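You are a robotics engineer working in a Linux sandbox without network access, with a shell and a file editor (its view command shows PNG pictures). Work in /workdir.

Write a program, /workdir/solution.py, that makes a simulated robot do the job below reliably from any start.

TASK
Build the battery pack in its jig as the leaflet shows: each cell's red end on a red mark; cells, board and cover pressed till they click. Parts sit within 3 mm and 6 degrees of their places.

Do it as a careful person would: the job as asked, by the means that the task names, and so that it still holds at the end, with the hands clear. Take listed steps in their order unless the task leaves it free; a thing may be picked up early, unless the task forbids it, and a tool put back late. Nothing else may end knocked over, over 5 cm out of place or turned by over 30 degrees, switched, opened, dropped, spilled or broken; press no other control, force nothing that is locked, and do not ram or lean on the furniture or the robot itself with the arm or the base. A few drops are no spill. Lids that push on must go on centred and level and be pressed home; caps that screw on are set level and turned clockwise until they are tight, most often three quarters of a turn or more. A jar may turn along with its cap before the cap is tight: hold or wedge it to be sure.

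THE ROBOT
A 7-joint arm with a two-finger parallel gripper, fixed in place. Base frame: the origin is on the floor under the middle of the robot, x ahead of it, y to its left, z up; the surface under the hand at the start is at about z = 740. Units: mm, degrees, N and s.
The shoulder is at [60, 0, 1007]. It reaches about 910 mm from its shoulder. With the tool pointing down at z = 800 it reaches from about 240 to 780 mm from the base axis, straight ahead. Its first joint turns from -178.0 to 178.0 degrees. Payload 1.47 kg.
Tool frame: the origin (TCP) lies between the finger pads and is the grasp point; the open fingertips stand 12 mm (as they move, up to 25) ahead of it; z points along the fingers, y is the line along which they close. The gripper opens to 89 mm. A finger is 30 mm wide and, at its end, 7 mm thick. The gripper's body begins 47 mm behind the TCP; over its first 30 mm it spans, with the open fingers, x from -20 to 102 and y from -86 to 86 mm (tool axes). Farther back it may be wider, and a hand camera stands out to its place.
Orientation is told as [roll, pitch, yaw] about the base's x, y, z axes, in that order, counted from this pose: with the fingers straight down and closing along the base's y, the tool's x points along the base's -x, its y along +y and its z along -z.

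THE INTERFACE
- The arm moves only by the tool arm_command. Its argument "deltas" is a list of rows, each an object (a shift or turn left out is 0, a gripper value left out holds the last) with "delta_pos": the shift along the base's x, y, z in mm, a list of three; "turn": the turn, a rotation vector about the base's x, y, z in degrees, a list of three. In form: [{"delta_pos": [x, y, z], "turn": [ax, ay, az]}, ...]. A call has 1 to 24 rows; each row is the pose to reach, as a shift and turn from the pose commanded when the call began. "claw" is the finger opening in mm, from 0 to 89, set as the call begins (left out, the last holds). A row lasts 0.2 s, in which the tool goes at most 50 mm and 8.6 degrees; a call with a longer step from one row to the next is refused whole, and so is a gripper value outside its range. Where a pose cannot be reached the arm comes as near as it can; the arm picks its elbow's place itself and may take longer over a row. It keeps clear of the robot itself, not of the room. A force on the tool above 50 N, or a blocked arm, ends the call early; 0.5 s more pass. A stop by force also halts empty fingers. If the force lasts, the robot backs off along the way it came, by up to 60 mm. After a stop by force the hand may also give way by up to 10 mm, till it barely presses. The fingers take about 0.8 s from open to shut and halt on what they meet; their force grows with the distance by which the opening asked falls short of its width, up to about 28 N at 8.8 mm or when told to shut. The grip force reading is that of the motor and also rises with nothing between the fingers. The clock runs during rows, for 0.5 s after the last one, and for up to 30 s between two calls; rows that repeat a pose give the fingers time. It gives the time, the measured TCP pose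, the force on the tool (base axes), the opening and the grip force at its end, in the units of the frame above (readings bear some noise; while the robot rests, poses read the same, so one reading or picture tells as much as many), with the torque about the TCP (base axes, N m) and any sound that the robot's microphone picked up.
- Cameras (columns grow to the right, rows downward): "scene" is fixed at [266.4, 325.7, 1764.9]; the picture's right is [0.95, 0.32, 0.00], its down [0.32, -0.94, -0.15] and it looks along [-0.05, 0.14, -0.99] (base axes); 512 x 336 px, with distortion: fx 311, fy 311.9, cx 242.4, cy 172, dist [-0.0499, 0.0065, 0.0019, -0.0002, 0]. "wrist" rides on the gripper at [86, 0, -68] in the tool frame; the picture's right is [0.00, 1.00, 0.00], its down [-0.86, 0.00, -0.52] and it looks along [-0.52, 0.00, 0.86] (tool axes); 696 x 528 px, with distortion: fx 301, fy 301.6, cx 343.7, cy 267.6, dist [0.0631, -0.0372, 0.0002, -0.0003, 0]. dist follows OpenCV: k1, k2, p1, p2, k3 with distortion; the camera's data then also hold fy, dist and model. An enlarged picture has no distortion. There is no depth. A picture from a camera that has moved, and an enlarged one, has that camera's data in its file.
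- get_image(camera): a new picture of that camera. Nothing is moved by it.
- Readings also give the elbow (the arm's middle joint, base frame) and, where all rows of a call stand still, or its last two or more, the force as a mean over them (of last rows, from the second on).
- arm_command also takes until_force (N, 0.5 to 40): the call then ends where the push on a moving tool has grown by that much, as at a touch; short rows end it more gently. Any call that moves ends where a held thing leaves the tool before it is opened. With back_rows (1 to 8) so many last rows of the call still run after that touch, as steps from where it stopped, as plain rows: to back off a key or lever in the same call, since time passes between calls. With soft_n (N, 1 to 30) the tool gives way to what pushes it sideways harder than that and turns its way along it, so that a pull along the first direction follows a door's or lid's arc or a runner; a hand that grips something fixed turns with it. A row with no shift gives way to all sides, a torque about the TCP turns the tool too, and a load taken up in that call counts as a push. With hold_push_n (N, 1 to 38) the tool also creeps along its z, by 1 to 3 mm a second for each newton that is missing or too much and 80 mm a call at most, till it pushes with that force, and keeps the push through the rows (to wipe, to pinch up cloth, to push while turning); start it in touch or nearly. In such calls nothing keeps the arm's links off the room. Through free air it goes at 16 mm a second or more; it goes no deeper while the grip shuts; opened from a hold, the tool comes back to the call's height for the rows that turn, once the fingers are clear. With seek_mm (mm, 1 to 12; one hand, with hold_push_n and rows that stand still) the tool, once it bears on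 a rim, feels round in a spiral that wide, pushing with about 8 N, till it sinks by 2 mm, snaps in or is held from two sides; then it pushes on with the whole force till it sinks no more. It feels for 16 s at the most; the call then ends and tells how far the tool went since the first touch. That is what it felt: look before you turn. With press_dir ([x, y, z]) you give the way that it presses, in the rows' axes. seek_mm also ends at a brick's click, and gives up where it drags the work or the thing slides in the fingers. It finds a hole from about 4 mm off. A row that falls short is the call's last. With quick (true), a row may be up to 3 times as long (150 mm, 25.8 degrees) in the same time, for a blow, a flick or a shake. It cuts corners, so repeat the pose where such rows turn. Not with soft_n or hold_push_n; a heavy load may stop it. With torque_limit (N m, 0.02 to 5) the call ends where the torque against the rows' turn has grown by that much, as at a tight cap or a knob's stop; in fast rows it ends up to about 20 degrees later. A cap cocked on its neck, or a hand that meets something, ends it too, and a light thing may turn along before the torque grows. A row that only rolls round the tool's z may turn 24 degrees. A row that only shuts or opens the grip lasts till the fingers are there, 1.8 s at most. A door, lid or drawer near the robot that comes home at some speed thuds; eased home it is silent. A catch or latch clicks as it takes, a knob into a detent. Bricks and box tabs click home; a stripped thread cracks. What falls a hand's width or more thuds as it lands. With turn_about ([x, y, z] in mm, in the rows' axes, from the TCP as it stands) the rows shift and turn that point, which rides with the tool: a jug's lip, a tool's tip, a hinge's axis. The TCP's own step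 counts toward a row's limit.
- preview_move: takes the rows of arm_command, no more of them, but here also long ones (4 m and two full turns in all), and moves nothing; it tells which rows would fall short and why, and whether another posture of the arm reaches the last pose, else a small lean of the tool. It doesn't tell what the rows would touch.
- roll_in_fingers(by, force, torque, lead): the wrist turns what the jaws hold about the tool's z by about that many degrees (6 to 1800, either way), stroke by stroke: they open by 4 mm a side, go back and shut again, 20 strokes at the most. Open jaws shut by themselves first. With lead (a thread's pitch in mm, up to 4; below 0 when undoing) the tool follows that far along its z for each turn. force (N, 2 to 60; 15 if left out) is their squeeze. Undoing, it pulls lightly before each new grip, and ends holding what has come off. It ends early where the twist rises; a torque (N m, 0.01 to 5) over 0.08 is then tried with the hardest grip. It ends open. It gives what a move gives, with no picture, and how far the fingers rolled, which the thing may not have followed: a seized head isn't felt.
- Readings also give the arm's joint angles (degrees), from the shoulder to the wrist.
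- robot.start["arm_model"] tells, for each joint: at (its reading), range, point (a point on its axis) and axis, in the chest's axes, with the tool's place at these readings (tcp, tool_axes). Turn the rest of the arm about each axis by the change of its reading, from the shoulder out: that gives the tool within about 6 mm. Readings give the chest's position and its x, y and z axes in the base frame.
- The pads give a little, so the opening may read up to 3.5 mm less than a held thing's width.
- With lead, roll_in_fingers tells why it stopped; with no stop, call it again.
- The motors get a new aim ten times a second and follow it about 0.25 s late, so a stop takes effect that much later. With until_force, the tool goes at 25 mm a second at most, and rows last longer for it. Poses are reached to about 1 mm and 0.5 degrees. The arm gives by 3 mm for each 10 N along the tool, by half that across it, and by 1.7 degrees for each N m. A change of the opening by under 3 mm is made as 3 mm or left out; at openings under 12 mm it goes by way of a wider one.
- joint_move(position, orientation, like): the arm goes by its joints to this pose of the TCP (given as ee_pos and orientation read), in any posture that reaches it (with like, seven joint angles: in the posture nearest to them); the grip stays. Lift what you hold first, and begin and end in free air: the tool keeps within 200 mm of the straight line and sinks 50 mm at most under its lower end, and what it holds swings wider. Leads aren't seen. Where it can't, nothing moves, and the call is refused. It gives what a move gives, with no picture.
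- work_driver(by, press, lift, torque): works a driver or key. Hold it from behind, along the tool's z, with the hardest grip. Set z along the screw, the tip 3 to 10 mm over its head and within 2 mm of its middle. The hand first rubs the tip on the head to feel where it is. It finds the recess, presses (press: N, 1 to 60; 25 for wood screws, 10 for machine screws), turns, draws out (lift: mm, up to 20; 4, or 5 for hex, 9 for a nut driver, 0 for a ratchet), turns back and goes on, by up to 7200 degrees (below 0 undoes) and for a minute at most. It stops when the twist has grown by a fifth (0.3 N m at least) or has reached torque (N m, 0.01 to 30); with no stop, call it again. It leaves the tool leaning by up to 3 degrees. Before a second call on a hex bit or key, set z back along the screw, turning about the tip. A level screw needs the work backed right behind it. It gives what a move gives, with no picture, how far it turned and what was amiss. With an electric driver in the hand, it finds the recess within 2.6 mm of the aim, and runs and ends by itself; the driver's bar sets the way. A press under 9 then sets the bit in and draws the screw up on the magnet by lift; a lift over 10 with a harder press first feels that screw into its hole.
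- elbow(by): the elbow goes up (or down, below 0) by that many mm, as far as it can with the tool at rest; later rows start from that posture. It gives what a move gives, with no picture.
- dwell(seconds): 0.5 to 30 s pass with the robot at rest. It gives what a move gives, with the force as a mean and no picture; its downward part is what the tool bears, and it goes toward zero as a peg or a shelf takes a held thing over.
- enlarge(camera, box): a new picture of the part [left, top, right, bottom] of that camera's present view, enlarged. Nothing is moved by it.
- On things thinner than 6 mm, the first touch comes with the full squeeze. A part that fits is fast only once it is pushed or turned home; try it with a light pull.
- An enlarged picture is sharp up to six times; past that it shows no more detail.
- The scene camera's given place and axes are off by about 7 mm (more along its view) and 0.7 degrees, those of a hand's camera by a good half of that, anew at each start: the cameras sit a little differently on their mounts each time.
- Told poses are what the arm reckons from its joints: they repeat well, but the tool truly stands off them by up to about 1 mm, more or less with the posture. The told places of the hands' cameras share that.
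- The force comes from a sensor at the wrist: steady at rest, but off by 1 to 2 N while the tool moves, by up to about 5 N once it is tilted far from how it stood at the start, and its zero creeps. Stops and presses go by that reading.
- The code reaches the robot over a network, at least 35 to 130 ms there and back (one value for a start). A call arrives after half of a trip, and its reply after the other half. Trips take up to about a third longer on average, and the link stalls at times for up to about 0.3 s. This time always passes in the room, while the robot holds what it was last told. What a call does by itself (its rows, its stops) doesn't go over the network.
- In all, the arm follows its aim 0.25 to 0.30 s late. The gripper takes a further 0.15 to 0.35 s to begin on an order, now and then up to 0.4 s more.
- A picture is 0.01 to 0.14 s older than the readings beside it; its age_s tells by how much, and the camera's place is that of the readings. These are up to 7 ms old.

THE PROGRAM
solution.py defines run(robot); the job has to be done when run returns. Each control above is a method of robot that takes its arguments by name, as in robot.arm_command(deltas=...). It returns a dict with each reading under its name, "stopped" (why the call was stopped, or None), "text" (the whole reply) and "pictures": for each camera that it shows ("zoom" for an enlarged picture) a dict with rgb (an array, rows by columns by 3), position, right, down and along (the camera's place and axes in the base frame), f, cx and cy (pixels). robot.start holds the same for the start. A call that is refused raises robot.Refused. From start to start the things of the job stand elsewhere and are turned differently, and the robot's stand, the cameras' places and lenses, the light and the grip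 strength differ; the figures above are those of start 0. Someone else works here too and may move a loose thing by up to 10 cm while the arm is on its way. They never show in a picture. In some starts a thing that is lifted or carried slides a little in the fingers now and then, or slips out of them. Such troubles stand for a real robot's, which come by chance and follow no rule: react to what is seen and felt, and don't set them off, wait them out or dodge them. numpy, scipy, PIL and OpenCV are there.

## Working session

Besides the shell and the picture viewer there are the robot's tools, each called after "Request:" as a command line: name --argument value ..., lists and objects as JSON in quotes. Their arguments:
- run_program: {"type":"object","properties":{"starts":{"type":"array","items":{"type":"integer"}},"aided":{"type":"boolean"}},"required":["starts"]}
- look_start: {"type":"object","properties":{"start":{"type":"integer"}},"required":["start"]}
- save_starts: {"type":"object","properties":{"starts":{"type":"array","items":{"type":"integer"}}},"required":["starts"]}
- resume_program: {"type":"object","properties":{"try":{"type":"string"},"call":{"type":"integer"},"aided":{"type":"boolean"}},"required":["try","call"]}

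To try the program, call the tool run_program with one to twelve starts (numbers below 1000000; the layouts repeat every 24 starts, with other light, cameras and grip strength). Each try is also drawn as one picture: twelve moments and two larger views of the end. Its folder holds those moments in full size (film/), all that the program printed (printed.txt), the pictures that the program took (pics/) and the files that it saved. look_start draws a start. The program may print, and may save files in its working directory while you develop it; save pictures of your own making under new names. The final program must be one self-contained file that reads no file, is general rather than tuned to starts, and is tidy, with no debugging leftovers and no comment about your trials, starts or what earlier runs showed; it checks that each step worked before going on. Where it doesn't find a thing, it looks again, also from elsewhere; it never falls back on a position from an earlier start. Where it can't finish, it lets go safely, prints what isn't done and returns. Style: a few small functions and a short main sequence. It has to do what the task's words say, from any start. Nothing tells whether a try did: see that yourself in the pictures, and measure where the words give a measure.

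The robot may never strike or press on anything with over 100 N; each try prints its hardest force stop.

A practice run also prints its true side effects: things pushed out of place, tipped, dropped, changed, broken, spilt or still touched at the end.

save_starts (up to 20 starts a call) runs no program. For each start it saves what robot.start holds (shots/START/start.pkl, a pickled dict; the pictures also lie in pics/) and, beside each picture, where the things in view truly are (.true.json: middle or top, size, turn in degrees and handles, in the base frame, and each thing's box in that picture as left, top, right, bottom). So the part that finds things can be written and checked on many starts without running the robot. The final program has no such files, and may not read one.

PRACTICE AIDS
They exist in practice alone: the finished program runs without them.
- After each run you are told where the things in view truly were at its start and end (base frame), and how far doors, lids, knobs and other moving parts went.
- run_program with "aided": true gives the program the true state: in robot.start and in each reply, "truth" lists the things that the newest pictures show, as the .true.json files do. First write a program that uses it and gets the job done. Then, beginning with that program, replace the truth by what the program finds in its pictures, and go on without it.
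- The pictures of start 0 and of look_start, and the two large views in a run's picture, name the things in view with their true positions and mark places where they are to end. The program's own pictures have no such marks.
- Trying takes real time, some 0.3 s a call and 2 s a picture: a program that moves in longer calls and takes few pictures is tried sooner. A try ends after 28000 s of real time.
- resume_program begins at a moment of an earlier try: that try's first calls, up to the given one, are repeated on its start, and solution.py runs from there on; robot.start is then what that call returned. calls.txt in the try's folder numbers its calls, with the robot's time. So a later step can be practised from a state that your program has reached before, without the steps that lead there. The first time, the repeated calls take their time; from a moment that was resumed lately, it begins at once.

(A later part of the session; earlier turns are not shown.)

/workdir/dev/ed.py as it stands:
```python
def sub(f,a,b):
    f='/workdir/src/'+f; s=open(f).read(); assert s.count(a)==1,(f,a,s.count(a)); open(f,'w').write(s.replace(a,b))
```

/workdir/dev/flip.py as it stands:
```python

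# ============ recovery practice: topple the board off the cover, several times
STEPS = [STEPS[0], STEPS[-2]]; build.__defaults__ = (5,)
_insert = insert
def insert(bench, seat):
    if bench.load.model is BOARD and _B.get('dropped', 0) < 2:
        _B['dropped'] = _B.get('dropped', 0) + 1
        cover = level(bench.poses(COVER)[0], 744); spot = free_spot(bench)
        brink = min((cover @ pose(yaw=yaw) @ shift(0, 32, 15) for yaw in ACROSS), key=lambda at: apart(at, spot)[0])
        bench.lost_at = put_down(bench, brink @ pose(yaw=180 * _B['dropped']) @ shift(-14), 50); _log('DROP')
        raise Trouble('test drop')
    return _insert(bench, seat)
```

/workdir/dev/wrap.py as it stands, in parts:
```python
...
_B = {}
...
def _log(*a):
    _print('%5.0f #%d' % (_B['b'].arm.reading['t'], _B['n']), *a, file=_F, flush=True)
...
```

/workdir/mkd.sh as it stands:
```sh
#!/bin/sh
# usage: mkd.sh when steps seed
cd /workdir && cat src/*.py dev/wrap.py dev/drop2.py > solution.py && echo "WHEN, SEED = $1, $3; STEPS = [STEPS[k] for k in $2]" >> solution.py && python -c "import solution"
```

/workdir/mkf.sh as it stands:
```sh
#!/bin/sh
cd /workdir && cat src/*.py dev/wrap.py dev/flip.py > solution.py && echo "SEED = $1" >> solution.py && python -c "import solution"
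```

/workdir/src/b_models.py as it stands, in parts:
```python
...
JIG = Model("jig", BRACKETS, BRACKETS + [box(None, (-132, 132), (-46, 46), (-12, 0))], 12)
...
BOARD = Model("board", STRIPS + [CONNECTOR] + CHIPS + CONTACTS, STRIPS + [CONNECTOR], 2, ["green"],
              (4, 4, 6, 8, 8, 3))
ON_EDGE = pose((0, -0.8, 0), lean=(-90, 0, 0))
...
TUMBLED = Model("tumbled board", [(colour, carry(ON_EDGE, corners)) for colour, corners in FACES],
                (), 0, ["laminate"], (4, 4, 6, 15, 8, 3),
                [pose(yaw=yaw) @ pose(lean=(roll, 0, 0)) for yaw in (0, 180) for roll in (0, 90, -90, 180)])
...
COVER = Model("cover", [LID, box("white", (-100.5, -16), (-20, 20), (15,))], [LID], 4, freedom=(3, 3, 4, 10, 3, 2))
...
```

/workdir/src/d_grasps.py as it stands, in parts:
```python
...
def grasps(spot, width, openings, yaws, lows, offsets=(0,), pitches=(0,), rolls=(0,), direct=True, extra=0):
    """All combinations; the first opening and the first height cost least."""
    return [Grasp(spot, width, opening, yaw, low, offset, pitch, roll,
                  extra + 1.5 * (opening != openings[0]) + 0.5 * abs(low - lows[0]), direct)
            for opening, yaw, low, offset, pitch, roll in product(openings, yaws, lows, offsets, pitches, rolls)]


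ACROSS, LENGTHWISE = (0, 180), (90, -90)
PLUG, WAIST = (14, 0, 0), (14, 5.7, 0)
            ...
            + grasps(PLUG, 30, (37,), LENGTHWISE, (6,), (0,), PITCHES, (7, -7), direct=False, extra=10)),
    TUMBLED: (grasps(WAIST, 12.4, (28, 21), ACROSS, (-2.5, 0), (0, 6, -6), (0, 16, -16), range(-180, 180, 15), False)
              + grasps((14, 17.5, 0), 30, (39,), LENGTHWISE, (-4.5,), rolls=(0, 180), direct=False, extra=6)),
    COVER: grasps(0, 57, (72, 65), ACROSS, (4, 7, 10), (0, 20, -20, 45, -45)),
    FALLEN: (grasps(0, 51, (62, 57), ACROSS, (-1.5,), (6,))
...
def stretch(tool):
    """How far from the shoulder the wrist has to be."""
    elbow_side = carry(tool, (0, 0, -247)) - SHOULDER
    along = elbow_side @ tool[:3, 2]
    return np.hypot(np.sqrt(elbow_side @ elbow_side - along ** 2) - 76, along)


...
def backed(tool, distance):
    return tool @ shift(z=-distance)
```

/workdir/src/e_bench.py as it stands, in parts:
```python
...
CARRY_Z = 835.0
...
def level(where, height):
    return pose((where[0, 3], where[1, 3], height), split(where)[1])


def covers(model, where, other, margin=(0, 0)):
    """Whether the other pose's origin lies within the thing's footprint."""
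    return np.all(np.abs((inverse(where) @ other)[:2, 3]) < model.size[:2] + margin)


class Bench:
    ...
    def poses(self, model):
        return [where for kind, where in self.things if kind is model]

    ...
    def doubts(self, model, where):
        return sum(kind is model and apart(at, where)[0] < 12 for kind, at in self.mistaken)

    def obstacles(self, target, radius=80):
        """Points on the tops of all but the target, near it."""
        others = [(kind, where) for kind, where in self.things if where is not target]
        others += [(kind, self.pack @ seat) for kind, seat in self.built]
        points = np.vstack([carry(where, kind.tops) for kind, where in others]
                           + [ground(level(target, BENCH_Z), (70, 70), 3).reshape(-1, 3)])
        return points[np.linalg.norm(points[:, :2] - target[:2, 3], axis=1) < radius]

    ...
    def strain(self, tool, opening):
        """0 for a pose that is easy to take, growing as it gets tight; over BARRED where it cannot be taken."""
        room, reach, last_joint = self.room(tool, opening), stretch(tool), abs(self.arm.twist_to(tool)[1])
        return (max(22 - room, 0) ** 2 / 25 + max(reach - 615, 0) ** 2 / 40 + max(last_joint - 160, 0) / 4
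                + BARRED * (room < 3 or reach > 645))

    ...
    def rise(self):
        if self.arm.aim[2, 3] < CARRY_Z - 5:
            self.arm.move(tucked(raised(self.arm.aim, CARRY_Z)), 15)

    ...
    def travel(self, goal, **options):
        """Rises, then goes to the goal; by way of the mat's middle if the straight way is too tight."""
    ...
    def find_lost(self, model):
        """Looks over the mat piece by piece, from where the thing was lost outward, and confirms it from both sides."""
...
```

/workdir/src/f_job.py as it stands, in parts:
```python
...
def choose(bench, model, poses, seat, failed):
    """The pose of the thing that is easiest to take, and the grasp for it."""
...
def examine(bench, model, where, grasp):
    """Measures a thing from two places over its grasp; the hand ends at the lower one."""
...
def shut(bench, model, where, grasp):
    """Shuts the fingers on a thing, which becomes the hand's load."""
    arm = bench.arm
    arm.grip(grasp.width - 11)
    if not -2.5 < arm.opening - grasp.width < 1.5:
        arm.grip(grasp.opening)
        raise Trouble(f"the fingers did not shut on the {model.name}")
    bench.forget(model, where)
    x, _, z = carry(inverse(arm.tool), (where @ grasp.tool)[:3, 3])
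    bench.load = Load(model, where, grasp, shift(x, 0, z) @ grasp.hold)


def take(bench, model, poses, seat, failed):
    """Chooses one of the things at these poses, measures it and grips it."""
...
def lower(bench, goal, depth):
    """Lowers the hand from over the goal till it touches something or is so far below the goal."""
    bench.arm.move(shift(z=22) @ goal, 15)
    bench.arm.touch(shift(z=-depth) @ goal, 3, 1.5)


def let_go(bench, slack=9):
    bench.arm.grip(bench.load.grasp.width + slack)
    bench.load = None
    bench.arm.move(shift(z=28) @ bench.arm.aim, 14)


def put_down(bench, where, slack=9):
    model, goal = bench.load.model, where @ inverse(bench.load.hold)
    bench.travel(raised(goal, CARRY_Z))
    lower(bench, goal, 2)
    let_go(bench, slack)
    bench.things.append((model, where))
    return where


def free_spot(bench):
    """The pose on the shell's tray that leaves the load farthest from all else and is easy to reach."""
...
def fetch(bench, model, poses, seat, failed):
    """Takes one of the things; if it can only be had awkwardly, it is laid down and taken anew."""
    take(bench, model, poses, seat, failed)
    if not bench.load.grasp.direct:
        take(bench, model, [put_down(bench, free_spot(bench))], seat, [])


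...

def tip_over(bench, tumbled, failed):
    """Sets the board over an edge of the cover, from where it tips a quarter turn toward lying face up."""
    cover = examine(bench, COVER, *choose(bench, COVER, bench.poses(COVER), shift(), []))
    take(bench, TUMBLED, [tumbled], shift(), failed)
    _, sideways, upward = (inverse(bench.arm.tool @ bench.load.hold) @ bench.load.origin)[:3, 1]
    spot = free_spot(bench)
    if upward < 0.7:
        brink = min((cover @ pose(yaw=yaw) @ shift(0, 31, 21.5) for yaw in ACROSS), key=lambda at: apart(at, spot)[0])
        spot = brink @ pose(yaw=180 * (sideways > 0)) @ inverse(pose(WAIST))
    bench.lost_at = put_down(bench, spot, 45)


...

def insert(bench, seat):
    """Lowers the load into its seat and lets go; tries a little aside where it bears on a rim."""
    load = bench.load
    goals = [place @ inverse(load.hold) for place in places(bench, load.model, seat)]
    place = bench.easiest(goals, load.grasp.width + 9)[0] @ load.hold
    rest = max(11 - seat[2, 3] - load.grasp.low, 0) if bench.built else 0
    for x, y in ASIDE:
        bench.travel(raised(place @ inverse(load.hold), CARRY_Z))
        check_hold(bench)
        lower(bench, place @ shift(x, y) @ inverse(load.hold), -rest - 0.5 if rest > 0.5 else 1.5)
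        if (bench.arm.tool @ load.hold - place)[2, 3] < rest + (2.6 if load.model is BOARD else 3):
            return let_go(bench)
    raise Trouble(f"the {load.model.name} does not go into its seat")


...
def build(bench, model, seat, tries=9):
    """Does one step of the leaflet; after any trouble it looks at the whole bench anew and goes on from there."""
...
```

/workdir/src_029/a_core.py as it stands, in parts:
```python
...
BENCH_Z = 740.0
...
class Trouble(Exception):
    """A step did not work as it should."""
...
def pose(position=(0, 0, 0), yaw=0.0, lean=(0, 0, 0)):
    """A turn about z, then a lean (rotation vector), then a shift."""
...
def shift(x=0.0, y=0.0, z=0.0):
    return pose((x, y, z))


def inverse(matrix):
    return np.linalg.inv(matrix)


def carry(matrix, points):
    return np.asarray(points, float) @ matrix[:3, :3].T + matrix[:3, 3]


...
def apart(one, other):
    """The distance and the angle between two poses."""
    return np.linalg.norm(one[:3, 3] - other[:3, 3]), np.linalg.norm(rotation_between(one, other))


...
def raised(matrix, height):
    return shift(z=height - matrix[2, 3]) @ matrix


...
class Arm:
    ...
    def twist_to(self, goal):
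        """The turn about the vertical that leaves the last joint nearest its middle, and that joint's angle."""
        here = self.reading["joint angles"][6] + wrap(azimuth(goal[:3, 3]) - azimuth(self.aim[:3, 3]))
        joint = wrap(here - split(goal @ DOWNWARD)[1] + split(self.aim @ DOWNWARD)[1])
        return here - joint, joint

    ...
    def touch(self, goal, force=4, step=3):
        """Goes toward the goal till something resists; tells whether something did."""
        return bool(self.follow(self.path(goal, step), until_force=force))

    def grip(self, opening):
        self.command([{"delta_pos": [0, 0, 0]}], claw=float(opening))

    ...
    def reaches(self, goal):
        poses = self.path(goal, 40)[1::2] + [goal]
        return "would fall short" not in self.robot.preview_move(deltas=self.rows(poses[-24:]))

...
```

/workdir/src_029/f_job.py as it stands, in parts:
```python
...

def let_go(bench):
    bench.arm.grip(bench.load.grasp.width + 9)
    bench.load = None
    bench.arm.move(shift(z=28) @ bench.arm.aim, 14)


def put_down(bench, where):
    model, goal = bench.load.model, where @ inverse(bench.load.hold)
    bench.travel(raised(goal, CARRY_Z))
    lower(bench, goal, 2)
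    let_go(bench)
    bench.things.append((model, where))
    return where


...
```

```bash
cd /workdir/dev && python - <<'EOF'
from ed import sub
s=open('/workdir/src/f_job.py').read()
a=s.index('def tip_over'); b=s.index('def insert')
s=s[:a]+'''def tipping_pose(bench, tipped):
    """The hand's pose, given in the board's frame, at the freest place on the mat where it can be taken."""
    points = bench.obstacles(bench.frame, 900)
    points, options = points[points[:, 2] > BENCH_Z + 5], []
    for x, y, yaw in product(range(-550, -100, 25), range(100, 420, 25), range(0, 360, 45)):
        where = bench.frame @ pose((x, y, 14), yaw)
        tool = where @ tipped
        if stretch(tool) > 330 and not any(covers(JIG, bench.jig, tool @ shift(at, 0, -50), 55) for at in (0, 90)):
            gaps = np.abs(carry(inverse(where @ pose(WAIST)), points)[:, :2]) - (79, 10)
            twist = abs(bench.arm.twist_to(tool)[1])
            options.append((bench.strain(tool, 40) + twist / 40 - min(gaps.max(axis=1).min(), 25), tool))
    for _, tool in sorted(options, key=lambda option: option[0])[:20]:
        if bench.arm.reaches(tool):
            return tool
    raise Trouble("there is no place to turn the board over")


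def tip_over(bench, tumbled, failed):
    """Takes the board from its side or back, leans it on an edge, and lets it tip toward lying face up."""
    fetch(bench, TUMBLED, [tumbled], shift(), failed)
    arm, load = bench.arm, bench.load
    _, sideways, upward = (inverse(arm.tool @ load.hold) @ load.origin)[:3, 1]
    bench.rise()
    goal = tipping_pose(bench, pose(lean=(np.copysign(58, sideways) * (upward < 0.7), 0, 0)) @ inverse(load.hold))
    bench.travel(raised(goal, CARRY_Z))
    lower(bench, goal, 14)
    arm.grip(load.grasp.width + 7)
    bench.load, bench.lost_at = None, goal
    arm.touch(raised(backed(arm.aim, 30), arm.aim[2, 3] + 3), 6)


def next_board(bench, failed):
    """Where the board lies face up; if it is not seen so, it is searched for and tipped over."""
    seen = bench.poses(BOARD)
    for _ in range(3 * all(bench.doubts(BOARD, where) for where in seen)):
        found = bench.find_lost(TUMBLED)
        if found is None:
            break
        bench.things = [(kind, where) for kind, where in bench.things if kind is not BOARD]
        if found[2, 1] > 0.7:
            return [found @ ON_EDGE]
        tip_over(bench, found, failed)
    return seen


'''+s[b:]
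open('/workdir/src/f_job.py','w').write(s)
sub('f_job.py','''def let_go(bench, slack=9):
    bench.arm.grip(bench.load.grasp.width + slack)''','''def let_go(bench):
    bench.arm.grip(bench.load.grasp.width + 9)''')
sub('f_job.py','def put_down(bench, where, slack=9):','def put_down(bench, where):')
sub('f_job.py','''    let_go(bench, slack)
    bench.things.append''','''    let_go(bench)
    bench.things.append''')
sub('d_grasps.py','''    TUMBLED: (grasps(WAIST, 12.4, (28, 21), ACROSS, (-2.5, 0), (0, 6, -6), (0, 16, -16), range(-180, 180, 15), False)
              + grasps((14, 17.5, 0), 30, (39,), LENGTHWISE, (-4.5,), rolls=(0, 180), direct=False, extra=6)),
''','''    TUMBLED: (grasps((14, 17.5, 0), 30, (39,), (-90,), (-4.5,), rolls=ACROSS)
              + grasps((14, 17.5, 0), 30, (39,), (90,), (-4.5,), rolls=ACROSS, direct=False)
              + grasps(WAIST, 12.4, (28, 21), ACROSS, (0, -2.5), (0, 6, -6), (0, 16, -16), range(-180, 180, 15), False, 4)),
''')
open('/workdir/dev/flip.py','w').write('''
# ============ recovery practice: topple the board off the cover, several times
STEPS = [STEPS[0], STEPS[-2]]; build.__defaults__ = (5,)
_insert = insert
def insert(bench, seat):
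    if bench.load.model is BOARD and _B.get('dropped', 0) < 1:
        _B['dropped'] = _B.get('dropped', 0) + 1
        cover = level(bench.poses(COVER)[0], 744); spot = free_spot(bench)
        brink = min((cover @ pose(yaw=yaw) @ shift(0, 32, 15) for yaw in ACROSS), key=lambda at: apart(at, spot)[0])
        goal = brink @ pose(yaw=180 * _B['dropped']) @ shift(-14) @ inverse(bench.load.hold)
        bench.travel(raised(goal, CARRY_Z)); lower(bench, goal, 2); bench.arm.grip(62); let_go(bench); bench.lost_at = goal; _log('DROP')
        raise Trouble('test drop')
    return _insert(bench, seat)
'''.replace("bench.arm.grip(62); let_go(bench);","bench.arm.grip(62); bench.load = None; bench.rise();"))
EOF
cd .. ; ./mkf.sh 5
```

```text
(no output)
```

```bash
cd /workdir/dev && python - <<'EOF'
from ed import sub
sub('f_job.py','''    """Takes the board from its side or back, leans it on an edge, and lets it tip toward lying face up."""
    fetch(bench, TUMBLED, [tumbled], shift(), failed)''','''    """Takes the board into the open; where the grasp allows, it is leant on an edge and tips toward lying face up."""
    take(bench, TUMBLED, [tumbled], shift(), failed)''')
sub('f_job.py','''    bench.rise()
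    goal = tipping_pose(bench, pose(lean=(np.copysign(58, sideways) * (upward < 0.7), 0, 0)) @ inverse(load.hold))
''','''    lean = np.copysign(58, sideways) if load.grasp.direct or upward < -0.7 else 0
    bench.rise()
    goal = tipping_pose(bench, pose(lean=(lean, 0, 0)) @ inverse(load.hold))
''')
sub('f_job.py','range(3 * all(','range(4 * all(')
EOF
cd .. ; ./mkf.sh 5
```

```text
(no output)
```

Request:
run_program --starts '[1,6,10]'

```text
start 1: the program ran to its end; ended at 248 s after 186 calls; force stops 0; side effects: none; picture: runs/041_start1/film.png
truly, at the start (base frame, mm): battery jig middle [568.0, 107.0, 749.0], turned -99.0 degrees; battery shell middle [430.0, 107.0, 756.0], turned -88.0 degrees; contact plate middle [589.0, -93.0, 753.0], turned -90.0 degrees; contact plate middle [589.0, -135.0, 753.0], turned -90.0 degrees; contact plate middle [589.0, -177.0, 753.0], turned -90.0 degrees; contact plate middle [588.0, -219.0, 753.0], turned -90.0 degrees; protection board middle [699.0, -316.0, 746.0], turned 4.0 degrees; battery cover middle [342.0, 104.0, 751.0], turned -88.0 degrees; lithium cell middle [310.0, -321.0, 749.0], turned 69.0 degrees; lithium cell middle [388.0, -336.0, 749.0], turned -136.0 degrees; lithium cell middle [380.0, -105.0, 753.0], turned 90.0 degrees; lithium cell middle [380.0, -205.0, 753.0], turned -90.0 degrees; lithium cell middle [432.0, -105.0, 753.0], turned -90.0 degrees; lithium cell middle [270.0, -31.0, 749.0], turned 90.0 degrees; shell tray middle [386.0, 106.0, 743.0], turned -88.0 degrees; print key middle [667.0, 310.0, 831.0], slid to -0.0 (shut 0.0, open 2.0)
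truly, at the end (base frame, mm): battery jig middle [568.0, 107.0, 749.0], turned -99.0 degrees; battery shell middle [568.0, 107.0, 764.0], turned -99.0 degrees; protection board middle [568.0, 107.0, 779.0], turned -99.0 degrees; battery cover middle [342.0, 104.0, 751.0], turned -88.0 degrees; lithium cell middle [310.0, -321.0, 749.0], turned 69.0 degrees; lithium cell middle [388.0, -336.0, 749.0], turned -136.0 degrees; lithium cell middle [380.0, -105.0, 753.0], turned 90.0 degrees; lithium cell middle [380.0, -205.0, 753.0], turned -90.0 degrees; lithium cell middle [432.0, -105.0, 753.0], turned -90.0 degrees; lithium cell middle [270.0, -31.0, 749.0], turned 90.0 degrees; shell tray middle [386.0, 106.0, 743.0], turned -88.0 degrees; battery leaflet middle [830.0, 35.0, 873.0], turned -96.0 degrees; label printer middle [705.0, 338.0, 802.0], turned -90.0 degrees; plate tray middle [557.0, -156.0, 746.0], turned -90.0 degrees; cell tray middle [380.0, -155.0, 747.0], turned -90.0 degrees; laptop service cover middle [487.0, 500.0, 761.0], turned -94.0 degrees
truly, parts that move: print key slides from 0 (shut) to 2 (open) mm: -0 at the start, -0 to -0 on the way, -0 at the end
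Trouble: test drop
The battery pack is built.

start 6: the program ran to its end; ended at 433 s after 328 calls; force stops 1, the hardest at 50 N; side effects: none; picture: runs/041_start6/film.png
truly, at the start (base frame, mm): battery jig middle [3.0, 598.0, 749.0], turned 167.0 degrees; battery shell middle [-30.0, 436.0, 756.0], turned 1.0 degrees; contact plate middle [299.0, 636.0, 753.0], turned -2.0 degrees; contact plate middle [341.0, 635.0, 753.0], turned -2.0 degrees; contact plate middle [383.0, 634.0, 753.0], turned -2.0 degrees; protection board middle [188.0, 497.0, 746.0], turned 0.0 degrees; battery cover middle [-29.0, 348.0, 751.0], turned 1.0 degrees; lithium cell middle [306.0, 433.0, 753.0], turned -126.0 degrees; lithium cell middle [209.0, 364.0, 753.0], turned -103.0 degrees; lithium cell middle [425.0, 289.0, 749.0], turned -178.0 degrees; lithium cell middle [433.0, 434.0, 749.0], turned -48.0 degrees; lithium cell middle [431.0, 361.0, 749.0], turned 9.0 degrees; lithium cell middle [278.0, 265.0, 749.0], turned -6.0 degrees; cell tray middle [255.0, 380.0, 747.0], turned 0.0 degrees
truly, at the end (base frame, mm): battery jig middle [3.0, 598.0, 749.0], turned 168.0 degrees; battery shell middle [3.0, 598.0, 764.0], turned -12.0 degrees; contact plate middle [257.0, 638.0, 753.0], turned -2.0 degrees; contact plate middle [299.0, 636.0, 753.0], turned -2.0 degrees; contact plate middle [341.0, 635.0, 753.0], turned -2.0 degrees; contact plate middle [383.0, 634.0, 753.0], turned -2.0 degrees; protection board middle [3.0, 598.0, 779.0], turned -13.0 degrees; battery cover middle [-29.0, 348.0, 751.0], turned 1.0 degrees; lithium cell middle [306.0, 433.0, 753.0], turned -126.0 degrees; lithium cell middle [209.0, 364.0, 753.0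], turned -103.0 degrees; lithium cell middle [425.0, 289.0, 749.0], turned -178.0 degrees; lithium cell middle [433.0, 434.0, 749.0], turned -48.0 degrees; lithium cell middle [431.0, 361.0, 749.0], turned 9.0 degrees; lithium cell middle [278.0, 265.0, 749.0], turned -6.0 degrees; shell tray middle [-29.0, 392.0, 743.0], turned 1.0 degrees; battery leaflet middle [166.0, 806.0, 873.0], turned -2.0 degrees
truly, parts that move: print key slides from 0 (shut) to 2 (open) mm: -0 at the start, -0 to -0 on the way, -0 at the end
Trouble: test drop
Trouble: the fingers did not shut on the tumbled board
Trouble: a move was stopped: stopped in row 21: the held thing left the tool; the commanded pose is now the measured one
Trouble: the fingers did not shut on the tumbled board
The battery pack is built.

start 10: the program ran to its end; ended at 1177 s after 822 calls; force stops 0; side effects: none; picture: runs/041_start10/film.png
truly, at the start (base frame, mm): battery jig middle [556.0, -129.0, 749.0], turned -78.0 degrees; battery shell middle [359.0, -66.0, 756.0], turned -89.0 degrees; contact plate middle [552.0, -341.0, 753.0], turned -91.0 degrees; contact plate middle [551.0, -383.0, 753.0], turned -91.0 degrees; contact plate middle [551.0, -425.0, 753.0], turned -91.0 degrees; contact plate middle [550.0, -467.0, 753.0], turned -91.0 degrees; protection board middle [636.0, -441.0, 746.0], turned -85.0 degrees; battery cover middle [271.0, -67.0, 751.0], turned -89.0 degrees; lithium cell middle [318.0, -408.0, 753.0], turned -178.0 degrees; lithium cell middle [320.0, -481.0, 749.0], turned -172.0 degrees; lithium cell middle [397.0, -526.0, 749.0], turned 171.0 degrees; lithium cell middle [484.0, -540.0, 749.0], turned 112.0 degrees; lithium cell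 middle [318.0, -286.0, 753.0], turned -51.0 degrees; lithium cell middle [386.0, -395.0, 753.0], turned 91.0 degrees; cell tray middle [334.0, -346.0, 747.0], turned -89.0 degrees
truly, at the end (base frame, mm): battery jig middle [556.0, -129.0, 749.0], turned -78.0 degrees; battery shell middle [556.0, -129.0, 764.0], turned -78.0 degrees; contact plate middle [552.0, -341.0, 753.0], turned -91.0 degrees; contact plate middle [551.0, -383.0, 753.0], turned -91.0 degrees; contact plate middle [551.0, -425.0, 753.0], turned -91.0 degrees; protection board middle [556.0, -129.0, 779.0], turned -78.0 degrees; battery cover middle [273.0, -67.0, 751.0], turned -89.0 degrees; lithium cell middle [302.0, -418.0, 753.0], turned -177.0 degrees; lithium cell middle [320.0, -481.0, 749.0], turned -172.0 degrees; lithium cell middle [397.0, -526.0, 749.0], turned 171.0 degrees; lithium cell middle [484.0, -540.0, 749.0], turned 112.0 degrees; lithium cell middle [299.0, -297.0, 753.0], turned -49.0 degrees; lithium cell middle [369.0, -404.0, 753.0], turned 92.0 degrees; battery leaflet middle [784.0, -208.0, 873.0], turned -97.0 degrees; shell tray middle [317.0, -67.0, 743.0], turned -89.0 degrees; label printer middle [655.0, 138.0, 802.0], turned -90.0 degrees
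truly, parts that move: print key slides from 0 (shut) to 2 (open) mm: -0 at the start, -0 to -0 on the way, -0 at the end; cover screw turns from 0 (shut) to 720 (open) degrees: 720 at the start, 720 to 720 on the way, 720 at the end
Trouble: test drop
Trouble: no board is in sight and in reach
Trouble: no board is in sight and in reach
Trouble: the board does not go into its seat
The battery pack is built.
```

```bash
cd /workdir && cat > dev/lb.sh <<'EOF'
#!/bin/sh
for d in /workdir/runs/$1_start*; do echo == $d; sed -n '/DROP/,$p' $d/log.txt | grep -v "inspect\|straighten\|NOREACH\|locate jig\|sits False\|survey\|locate cover\|hold" | sed -E 's/ F \[.*//; s/ +/ /g; s/ moved.*//; s/ dev .*//; s/^ *[0-9]+ //; s/array//; s/tumbled board/T/' | cut -c1-110 | head -${2:-40}; done
EOF
chmod +x dev/lb.sh; dev/lb.sh 041
```

```text
== /workdir/runs/041_start1
#84 DROP
#84 >>> Trouble: test drop
#122 find_lost (([-488.9, 124.1, 11.1, -164.2, -4.5, -178.5]), [-0.0, 0.27, -0.96])
#129 locate T share 0.69 [-489. 122.3 10.7 177.5 20.9 -168.2]
#136 took T w 30.0 cost 0.0 direct [ 14. 17.5 -20.7 0. -0. -90. ]
#143 touch True tool-goal [0. 0.4 4.2] z 769.8
#145 tipped [-121.1 384.1 39.6 -86.3 86.3 -135. ]
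#160 find_lost (([-106.1, 379.1, 0.7, -59.6, 59.7, 134.9]), [-0.0, 1.0, 0.1])
#166 locate board share 0.90 [-106. 379.3 0. 0. 0. 134.9]
#169 took board w 12.0 cost 0.0 direct [ 14. 0. 28.5 0. 0. 180. ]
#175 touch True tool-goal [ 0.2 -0.1 3.2] z 802.4
#179 touch True tool-goal [ 0.5 -0.1 6.6] z 810.5
#181 HEARD/STOP snap None [-4.2 -2.2 11.8] [44.5, 26.0, -36.2, 116.6, 21.7, 44.2, 93.8]
#186 sits True board share 0.58 [-0.1 0.2 0.1 0. -0.3 0.1]
#186 >>> The battery pack is built.
== /workdir/runs/041_start10
#86 DROP
#86 >>> Trouble: test drop
#125 find_lost (([-507.4, 119.4, 16.5, 91.6, -3.3, 177.8]), [0.0, -1.0, -0.03])
#131 locate T share 0.94 [-507.5 119.2 16.3 86.9 -2.9 178.2]
#134 took T w 12.8 cost 11.5 STAGE [ 14. -19.8 0. 90. -0. 180. ]
#141 touch True tool-goal [ 0.4 0.1 21.5] z 770.3
#143 tipped [-511.3 174.8 22.8 122. 0. 0. ]
#161 find_lost (([-525.4, 149.8, 16.3, -89.6, 3.6, -2.3]), [-0.0, -1.0, 0.01])
#167 locate T share 0.90 [-525.3 149.9 16.9 -101.9 4.2 -2.1]
#170 took T w 13.2 cost 10.0 STAGE [ 14. -19.8 0. 90. -0. 180. ]
#176 touch True tool-goal [ 0.2 0.1 21.3] z 769.9
#178 tipped [-511.1 174.6 22.6 122. 0. 0. ]
#196 find_lost (([-525.3, 151.2, 16.4, -90.9, 0.2, -0.1]), [-0.0, -1.0, -0.02])
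#202 locate T share 0.90 [-525.3 151.2 16.3 -89.9 0.2 -0.1]
#205 took T w 12.8 cost 10.0 STAGE [ 14. -19.8 0. 90. 0. 0. ]
#212 touch True tool-goal [ 0.6 -0.1 11.8] z 770.1
#214 tipped [-514. 168.6 32.3 122. -0. -0. ]
#230 find_lost (([-500.1, 144. , 16.6, 89.2, 4.4, -177.1]), [-0.0, -1.0, 0.01])
#236 locate T share 0.82 [-500.1 144.1 16.8 84.6 4.1 -177.1]
#239 took T w 12.8 cost 10.0 STAGE [ 14. -19.8 0. 90. 0. 0. ]
#246 touch True tool-goal [ 0.2 -0.1 21.3] z 769.9
#248 tipped [-536.4 174.6 22.6 122. 0. 180. ]
#248 >>> Trouble: no board is in sight and in reach
#287 find_lost (([-549.7, 148.6, 16.1, -90.2, 3.6, -2.2]), [-0.0, -1.0, -0.0])
#294 locate T share 0.79 [-549.8 148.9 16.4 -95.3 3.8 -2.3]
#297 took T w 13.2 cost 10.0 STAGE [ 14. -19.8 0. 90. -0. 180. ]
#306 touch True tool-goal [ 1.1 -0.2 12.2] z 770.8
#308 tipped [-326.5 271.5 32.6 -86.3 -86.3 45. ]
#541 find_lost None
#541 >>> Trouble: no board is in sight and in reach
#581 find_lost (([-354.2, 276. , 12.5, -66.7, -66.6, 45. ]), [-0.0, -1.0, -0.07])
#587 locate T share 0.86 [-354.1 275.9 12.4 -64.6 -64.4 44.9]
#590 took T w 12.8 cost 10.0 STAGE [ 14. -19.8 0. 90. -0. 180. ]
#596 touch True tool-goal [ 0.1 0.3 21. ] z 770.0
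#598 tipped [-511.2 175.1 23. 122. 0. 0. ]
#617 find_lost (([-525.1, 149.5, 16.5, -90.5, 3.4, -2.1]), [-0.0, -1.0, -0.01])
#623 locate T share 0.93 [-525.1 149.6 16.5 -91.2 3.4 -2.1]
#626 took T w 12.8 cost 10.0 STAGE [ 14. -19.8 0. 90. -0. 180. ]
#632 touch True tool-goal [-0.3 -0.1 21.4] z 769.8
#634 tipped [-510.6 174.2 22.4 122. 0. 0. ]
== /workdir/runs/041_start6
#84 DROP
#84 >>> Trouble: test drop
#121 find_lost (([-514.7, 150.6, 16.4, 90.6, -2.6, 178.3]), [0.0, -1.0, -0.01])
#129 locate T share 0.85 [-514.7 150.6 16.5 90.7 -2.6 178.3]
#133 >>> Trouble: the fingers did not shut on the T
#176 find_lost (([-561. , 203.8, 16.7, 88.8, 7.6, -175.3]), [0.0, -1.0, 0.02])
#185 locate T share 0.68 [-561.3 203.6 16.5 83.5 7.2 -174.7]
#188 took T w 13.3 cost 10.0 STAGE [ 14. -19.8 0. 90. 0. 0. ]
#194 touch True tool-goal [-0. -0.2 10.9] z 769.2
#196 tipped [-514.1 193.5 32.3 122. -0. -0. ]
#214 find_lost (([-499.5, 168.2, 16.4, 89.9, -0.5, 179.6]), [0.0, -1.0, 0.0])
#220 locate T share 0.93 [-499.5 168.2 16.4 90. -0.5 179.5]
#223 took T w 12.9 cost 10.0 STAGE [ 14. -19.8 0. 90. -0. 180. ]
#227 HEARD/STOP None stopped in row 21: the held thing left the tool; the commanded pose is now the measured o
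#227 >>> Trouble: a move was stopped: stopped in row 21: the held thing left the tool; the commanded pose is n
#267 find_lost (([-468.3, 199.3, 13.3, -7.9, -16.2, 57.8]), [0.03, -0.31, 0.95])
#273 locate T share 0.73 [-468.6 199.4 12.9 -6.5 -13.2 57.7]
#276 HEARD/STOP None stopped in row 1: the force on the tool passed its limit at 50 N (the readings are from a
#277 >>> Trouble: the fingers did not shut on the T
#309 locate board share 0.65 [-466.4 197.7 4. -0. 0. 58.5]
#312 took board w 11.9 cost 1.2 direct [12.5 0. 30.3 0. -8. 0. ]
#318 touch False tool-goal [0.2 0.4 1.3] z 802.3
#322 touch True tool-goal [0.2 0.6 5.6] z 809.6
#323 HEARD/STOP snap None [ 0.6 -2.3 8.3] [81.7, 35.4, 14.8, 96.0, -11.1, 49.9, -66.5]
#328 sits True board share 0.91 [-0. 0.3 0.2 -0.1 0.1 -0.4]
#328 >>> The battery pack is built.
```

```bash
cd /workdir/dev && python - <<'EOF'
from ed import sub
s=open('/workdir/src/f_job.py').read()
a=s.index('def tip_over'); b=s.index('def next_board')
s=s[:a]+'''def tip_over(bench, tumbled, failed):
    """Brings the board a step nearer to lying face up.

    From its back it tips off the cover's edge; from its side it is leant over in the open, if the grasp allows that.
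    """
    on_back = tumbled[2, 1] < -0.7
    cover = examine(bench, COVER, *choose(bench, COVER, bench.poses(COVER), shift(), [])) if on_back else None
    take(bench, TUMBLED, [tumbled], shift(), failed)
    bench.rise()
    to_tool = inverse(bench.load.hold)
    if on_back:
        spot = free_spot(bench)
        brink = min((cover @ pose(yaw=yaw) @ shift(0, 31, 21.5) for yaw in ACROSS), key=lambda at: apart(at, spot)[0])
        goal = brink @ inverse(pose(WAIST)) @ to_tool
    else:
        goal = tipping_pose(bench, pose(lean=(58 * bench.load.grasp.direct, 0, 0)) @ to_tool)
    bench.travel(raised(goal, CARRY_Z))
    lower(bench, goal, 14)
    bench.arm.grip(50)
    bench.load, bench.lost_at = None, goal


'''+s[b:]
open('/workdir/src/f_job.py','w').write(s)
sub('f_job.py','range(4 * all(','range(5 * all(')
sub('f_job.py','arm.grip(grasp.width - 11)','arm.grip(max(grasp.width - 11, 0))')
sub('d_grasps.py','''              + grasps(WAIST, 12.4, (28, 21), ACROSS, (0, -2.5), (0, 6, -6), (0, 16, -16), range(-180, 180, 15), False, 4)),''',
'''              + grasps((-20, -1, 0), 2.6, (13,), ACROSS, (0,), rolls=ACROSS, direct=False, extra=6)
              + grasps(WAIST, 12.4, (28, 21), ACROSS, (-2.5, 0), (0, 6, -6), (0, 16, -16), range(0, 360, 15), False)),''')
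EOF
cd .. ; ./mkf.sh 5
```

```text
(no output)
```

Request:
run_program --starts '[6,10,11]'

```text
start 6: the program ran to its end; ended at 924 s after 659 calls; force stops 0; side effects: none; picture: runs/042_start6/film.png
truly, at the start (base frame, mm): battery jig middle [3.0, 598.0, 749.0], turned 167.0 degrees; battery shell middle [-30.0, 436.0, 756.0], turned 1.0 degrees; contact plate middle [299.0, 636.0, 753.0], turned -2.0 degrees; contact plate middle [341.0, 635.0, 753.0], turned -2.0 degrees; contact plate middle [383.0, 634.0, 753.0], turned -2.0 degrees; protection board middle [188.0, 497.0, 746.0], turned 0.0 degrees; battery cover middle [-29.0, 348.0, 751.0], turned 1.0 degrees; lithium cell middle [306.0, 433.0, 753.0], turned -126.0 degrees; lithium cell middle [209.0, 364.0, 753.0], turned -103.0 degrees; lithium cell middle [425.0, 289.0, 749.0], turned -178.0 degrees; lithium cell middle [433.0, 434.0, 749.0], turned -48.0 degrees; lithium cell middle [431.0, 361.0, 749.0], turned 9.0 degrees; lithium cell middle [278.0, 265.0, 749.0], turned -6.0 degrees; cell tray middle [255.0, 380.0, 747.0], turned 0.0 degrees
truly, at the end (base frame, mm): battery jig middle [3.0, 598.0, 749.0], turned 167.0 degrees; battery shell middle [3.0, 598.0, 764.0], turned -13.0 degrees; contact plate middle [257.0, 638.0, 753.0], turned -2.0 degrees; contact plate middle [299.0, 636.0, 753.0], turned -2.0 degrees; contact plate middle [341.0, 635.0, 753.0], turned -2.0 degrees; contact plate middle [383.0, 634.0, 753.0], turned -2.0 degrees; protection board middle [-52.0, 428.0, 750.0], turned 0.0 degrees; battery cover middle [-29.0, 348.0, 751.0], turned 1.0 degrees; lithium cell middle [306.0, 433.0, 753.0], turned -126.0 degrees; lithium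 cell middle [209.0, 364.0, 753.0], turned -103.0 degrees; lithium cell middle [425.0, 289.0, 749.0], turned -178.0 degrees; lithium cell middle [433.0, 434.0, 749.0], turned -48.0 degrees; lithium cell middle [431.0, 361.0, 749.0], turned 9.0 degrees; lithium cell middle [278.0, 265.0, 749.0], turned -6.0 degrees; shell tray middle [-29.0, 392.0, 743.0], turned 1.0 degrees; print key middle [-210.0, 667.0, 831.0], slid to -0.0 (shut 0.0, open 2.0)
truly, parts that move: print key slides from 0 (shut) to 2 (open) mm: -0 at the start, -0 to -0 on the way, -0 at the end
Trouble: test drop
Trouble: a move was stopped: stopped in row 3: the held thing left the tool; the commanded pose is now the measured one
Trouble: a move was stopped: stopped in row 5: the held thing left the tool; the commanded pose is now the measured one
Trouble: no board is in sight and in reach
Trouble: no board is in sight and in reach
Not done: board

start 10: the program ran to its end; ended at 258 s after 191 calls; force stops 0; side effects: none; picture: runs/042_start10/film.png
truly, at the start (base frame, mm): battery jig middle [556.0, -129.0, 749.0], turned -78.0 degrees; battery shell middle [359.0, -66.0, 756.0], turned -89.0 degrees; contact plate middle [552.0, -341.0, 753.0], turned -91.0 degrees; contact plate middle [551.0, -383.0, 753.0], turned -91.0 degrees; contact plate middle [551.0, -425.0, 753.0], turned -91.0 degrees; contact plate middle [550.0, -467.0, 753.0], turned -91.0 degrees; protection board middle [636.0, -441.0, 746.0], turned -85.0 degrees; battery cover middle [271.0, -67.0, 751.0], turned -89.0 degrees; lithium cell middle [318.0, -408.0, 753.0], turned -178.0 degrees; lithium cell middle [320.0, -481.0, 749.0], turned -172.0 degrees; lithium cell middle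 [397.0, -526.0, 749.0], turned 171.0 degrees; lithium cell middle [484.0, -540.0, 749.0], turned 112.0 degrees; lithium cell middle [318.0, -286.0, 753.0], turned -51.0 degrees; lithium cell middle [386.0, -395.0, 753.0], turned 91.0 degrees; cell tray middle [334.0, -346.0, 747.0], turned -89.0 degrees
truly, at the end (base frame, mm): battery jig middle [556.0, -129.0, 749.0], turned -78.0 degrees; battery shell middle [556.0, -129.0, 764.0], turned -78.0 degrees; contact plate middle [552.0, -341.0, 753.0], turned -91.0 degrees; contact plate middle [551.0, -383.0, 753.0], turned -91.0 degrees; contact plate middle [551.0, -425.0, 753.0], turned -91.0 degrees; contact plate middle [550.0, -467.0, 753.0], turned -91.0 degrees; protection board middle [556.0, -129.0, 779.0], turned -78.0 degrees; battery cover middle [271.0, -67.0, 751.0], turned -89.0 degrees; lithium cell middle [318.0, -408.0, 753.0], turned -178.0 degrees; lithium cell middle [320.0, -481.0, 749.0], turned -172.0 degrees; lithium cell middle [397.0, -526.0, 749.0], turned 171.0 degrees; lithium cell middle [484.0, -540.0, 749.0], turned 112.0 degrees; lithium cell middle [318.0, -286.0, 753.0], turned -51.0 degrees; lithium cell middle [386.0, -395.0, 753.0], turned 91.0 degrees; battery leaflet middle [784.0, -208.0, 873.0], turned -97.0 degrees; shell tray middle [315.0, -67.0, 743.0], turned -89.0 degrees
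truly, parts that move: print key slides from 0 (shut) to 2 (open) mm: -0 at the start, -0 to -0 on the way, -0 at the end
Trouble: test drop
The battery pack is built.

start 11: the program ran to its end; ended at 260 s after 206 calls; force stops 0; side effects: none; picture: runs/042_start11/film.png
truly, at the start (base frame, mm): battery jig middle [495.0, -60.0, 749.0], turned -90.0 degrees; battery shell middle [372.0, 29.0, 756.0], turned -92.0 degrees; contact plate middle [546.0, -255.0, 753.0], turned -83.0 degrees; contact plate middle [552.0, -297.0, 753.0], turned -83.0 degrees; contact plate middle [557.0, -339.0, 753.0], turned -83.0 degrees; contact plate middle [562.0, -380.0, 753.0], turned -83.0 degrees; protection board middle [472.0, -361.0, 757.0], turned 77.0 degrees; battery cover middle [284.0, 32.0, 751.0], turned -92.0 degrees; lithium cell middle [602.0, -144.0, 749.0], turned -36.0 degrees; lithium cell middle [233.0, -417.0, 749.0], turned 126.0 degrees; lithium cell middle [332.0, -130.0, 749.0], turned 13.0 degrees; lithium cell middle [330.0, -305.0, 753.0], turned -90.0 degrees; lithium cell middle [382.0, -205.0, 753.0], turned -90.0 degrees; lithium cell middle [335.0, -429.0, 749.0], turned -123.0 degrees; print key middle [617.0, 210.0, 831.0], slid to -0.0 (shut 0.0, open 2.0); shell tray middle [328.0, 30.0, 743.0], turned -92.0 degrees
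truly, at the end (base frame, mm): battery jig middle [495.0, -60.0, 749.0], turned -90.0 degrees; battery shell middle [495.0, -60.0, 764.0], turned -90.0 degrees; contact plate middle [546.0, -255.0, 753.0], turned -83.0 degrees; contact plate middle [552.0, -297.0, 753.0], turned -83.0 degrees; contact plate middle [557.0, -339.0, 753.0], turned -83.0 degrees; contact plate middle [562.0, -380.0, 753.0], turned -83.0 degrees; protection board middle [495.0, -60.0, 779.0], turned -90.0 degrees; battery cover middle [284.0, 32.0, 751.0], turned -92.0 degrees; lithium cell middle [602.0, -144.0, 749.0], turned -36.0 degrees; lithium cell middle [233.0, -417.0, 749.0], turned 126.0 degrees; lithium cell middle [332.0, -130.0, 749.0], turned 13.0 degrees; lithium cell middle [330.0, -305.0, 753.0], turned -90.0 degrees; lithium cell middle [382.0, -205.0, 753.0], turned -90.0 degrees; lithium cell middle [335.0, -429.0, 749.0], turned -123.0 degrees; shell tray middle [328.0, 30.0, 743.0], turned -92.0 degrees; battery leaflet middle [754.0, -146.0, 873.0], turned -88.0 degrees
truly, parts that move: print key slides from 0 (shut) to 2 (open) mm: -0 at the start, -0 to -0 on the way, -0 at the end
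Trouble: test drop
The battery pack is built.
```

```bash
cd /workdir && dev/lb.sh 042 26 | grep -v "touch\|locate T"
```

```text
== /workdir/runs/042_start10
#86 DROP
#86 >>> Trouble: test drop
#127 find_lost (([-506.1, 133.9, 12.6, 10.5, -0.4, 177.8]), [-0.0, -0.18, 0.98])
#140 took T w 30.0 cost 0.0 direct [ 14. 17.5 20.7 0. 0. -90. ]
#147 tipped [-514. 158.5 40.1 122. -0. 90. ]
#162 find_lost (([-499.7, 151.8, 4.3, -95.8, 0.1, 179.9]), [0.0, 0.99, -0.1])
#168 locate board share 0.64 [-500.1 151.9 4. -0. 0. 180. ]
#171 took board w 12.0 cost 0.0 direct [14. 0. 28.5 0. 0. 0. ]
#186 HEARD/STOP snap None [-4.5 1.5 11.8] [-46.6, 25.4, 32.4, 116.0, -19.3, 43.7, -104.9]
#191 sits True board share 0.92 [-0. 0.7 -0.1 -0. 0.1 -0.1]
#191 >>> The battery pack is built.
== /workdir/runs/042_start11
#89 DROP
#89 >>> Trouble: test drop
#142 find_lost (([-514.6, 121.3, 11.3, -167.8, 2.8, 179.4]), [0.0, 0.21, -0.98])
#153 took T w 30.0 cost 0.0 direct [ 14. 17.5 -20.7 0. -0. -90. ]
#161 tipped [-514. 158.9 39.9 122. -0. 90. ]
#177 find_lost (([-540.1, 153.4, 7.6, 75.6, 0.2, 3.6]), [0.06, 0.97, 0.25])
#183 locate board share 0.79 [-528. 152.4 4. -0. 0. -0. ]
#190 took board w 11.9 cost 0.0 direct [14. 0. 28.5 0. 0. 0. ]
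#201 HEARD/STOP snap None [-1.7 -0.5 6.9] [-0.7, 9.9, -8.9, 134.2, 2.7, 35.9, -101.1]
#206 sits True board share 0.92 [ 0.4 -0.3 -0. 0. -0. 0.1]
#206 >>> The battery pack is built.
== /workdir/runs/042_start6
#84 DROP
#84 >>> Trouble: test drop
#128 find_lost (([-513.9, 134.2, 11.7, -158.4, -0.8, -179.9]), [-0.0, 0.37, -0.93])
#137 took T w 30.1 cost 0.0 direct [ 14. 17.5 -20.7 0. -0. -90. ]
#144 tipped [-291.8 339. 40.3 -0. -122. -0. ]
#159 find_lost (([-302.5, 352.5, 7.1, -0.4, 157.1, -89.7]), [-0.0, -0.39, -0.92])
#168 took T w 13.3 cost 9.5 STAGE [ 14. -0.9 -24.6 165. 0. 0. ]
#173 HEARD/STOP None stopped in row 3: the held thing left the tool; the commanded pose is now the measured on
#173 >>> Trouble: a move was stopped: stopped in row 3: the held thing left the tool; the commanded pose is no
#212 find_lost (([-548.9, 185. , 10.5, -176.9, -0.2, 0.3]), [-0.0, -0.05, -1.0])
#221 took T w 12.9 cost 6.0 STAGE [ 14. 5.7 -23. -0. 0. 180. ]
#228 tipped [-305.7 364.3 36.7 -0. 0. 90. ]
#248 find_lost (([-311. , 349.3, 6.3, 7.8, -175.9, 95.4]), [-0.0, -0.07, -1.0])
#257 took T w 12.9 cost 6.0 STAGE [ 14. 5.7 -23. -0. 0. 180. ]
#258 HEARD/STOP None stopped in row 5: the held thing left the tool; the commanded pose is now the measured on
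#258 >>> Trouble: a move was stopped: stopped in row 5: the held thing left the tool; the commanded pose is no
#314 find_lost (([-323.9, 345.6, 6.3, -2.3, -176. , 92.2]), [-0.0, -0.07, -1.0])
#323 took T w 13.3 cost 6.0 STAGE [ 14. 5.7 -23. -0. 0. 180. ]
```

```bash
cd /workdir && grep "survey" runs/042_start6/log.txt | sed -E 's/\| cell \[[^]]*\] //g; s/ +/ /g' | cut -c1-220 | sed -n 2,4p; dev/lb.sh 042 200 | sed -n '/start6/,$p' | grep -v "touch\|locate T" | sed -n 17,40p;  awk '{k=substr($2,2)+0; if(k>=137 && k<=146) print}' runs/042_start6/log.txt | cut -c1-160
```

```text
 37 #37 survey jig [-496 352 12 -13] | shell tray [-529 145 0 1] | cell tray [-244 132 0 0] | plate tray [-179 357 0 -2] | shell [-529 189 4 1] | board [-312 250 1 0] | cover [-528 102 4 1]
 111 #94 survey jig [-496 352 12 -13] | shell tray [-530 145 0 1] | cell tray [-245 133 0 0] | plate tray [-181 358 0 -2] | cover [-529 101 3 1]
 233 #184 survey jig [-496 352 12 -13] | shell tray [-530 145 0 1] | cell tray [-245 132 0 0] | plate tray [-180 357 0 -2] | cover [-529 101 3 1]
#258 >>> Trouble: a move was stopped: stopped in row 5: the held thing left the tool; the commanded pose is no
#314 find_lost (([-323.9, 345.6, 6.3, -2.3, -176. , 92.2]), [-0.0, -0.07, -1.0])
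#323 took T w 13.3 cost 6.0 STAGE [ 14. 5.7 -23. -0. 0. 180. ]
#330 tipped [-305.7 364.3 37. -0. 0. 90. ]
#345 find_lost (([-310.9, 349.9, 6. , 8.1, -175.9, 95.7]), [-0.0, -0.07, -1.0])
#359 took T w 12.9 cost 6.0 STAGE [ 14. 5.7 -23. 0. 0. 0. ]
#368 tipped [-514.4 169.3 37. -0. 0. -0. ]
#384 find_lost (([-500. , 163.6, 10.8, 176.5, -1.4, 179.4]), [0.0, -0.06, -1.0])
#393 took T w 12.9 cost 6.0 STAGE [ 14. 5.7 -23. -0. 0. 180. ]
#400 tipped [-305.7 364. 37.2 -0. 0. 90. ]
#416 find_lost (([-311.5, 349.9, 7.5, 4.1, -169.2, 92.9]), [-0.0, -0.19, -0.98])
#425 took T w 13.3 cost 8.2 STAGE [ 20. 5.7 -25.5 -0. 0. 180. ]
#432 tipped [-305.7 369.8 39.4 -0. 0. 90. ]
#447 find_lost (([-311.3, 350.3, 6.1, 12.1, -175.7, 98.3]), [-0.01, -0.07, -1.0])
#456 took T w 13.3 cost 8.4 STAGE [ 11. 5.7 -26.1 -0. -164. -0. ]
#463 tipped [-305.7 386.4 40.6 -164. 0. -90. ]
#463 >>> Trouble: no board is in sight and in reach
#505 find_lost (([-311. , 375. , 6.1, 7.9, -175.5, 95.6]), [-0.0, -0.07, -1.0])
#519 took T w 13.3 cost 6.0 STAGE [ 14. 5.7 -23. 0. 0. 0. ]
#527 tipped [-513.9 169.3 37.2 -0. 0. -0. ]
#543 find_lost (([-500.8, 163.8, 10.8, 176.8, -0.1, -179.7]), [-0.0, -0.06, -1.0])
#554 took T w 13.3 cost 6.0 STAGE [ 14. 5.7 -23. 0. 0. 0. ]
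#561 tipped [-319.3 335.6 36.9 -0. 0. 90. ]
#576 find_lost (([-311.4, 350. , 6.6, 1.2, 156.8, -90.5]), [0.0, -0.39, -0.92])
  167 #137   took tumbled board w 30.1 cost 0.0 direct [ 14.   17.5 -20.7   0.   -0.  -90. ] dev [-0.5  0.   0.1] room 60 stretch 246 F [ 0.3 -0.5  0.8] J[38, 1
  181 #143   touch True tool-goal [0.1 0.2 7.8] z 774.1 F [ 0.1 -0.7  0.9]
  182 #144   tipped [-291.8  339.    40.3   -0.  -122.    -0. ]
```

```bash
cd /workdir/dev && python - <<'EOF'
from ed import sub
sub('d_grasps.py','''    TUMBLED: (grasps((14, 17.5, 0), 30, (39,), (-90,), (-4.5,), rolls=ACROSS)
              + grasps((14, 17.5, 0), 30, (39,), (90,), (-4.5,), rolls=ACROSS, direct=False)
              + grasps((-20, -1, 0), 2.6, (13,), ACROSS, (0,), rolls=ACROSS, direct=False, extra=6)
''','''    TUMBLED: (grasps((14, 17.5, 0), 30, (39,), (-90,), (-4.5,), rolls=ACROSS, extra=-15)
              + grasps((14, 17.5, 0), 30, (39,), (90,), (-4.5,), rolls=ACROSS, direct=False)
              + grasps((-20, -1, 0), 2.6, (13,), ACROSS, (0,), rolls=ACROSS, direct=False, extra=6)
''')
EOF
cd .. ; ./mkd.sh "(1,2,3)" "(0,1,2,3,4)" 11
```

```text
(no output)
```

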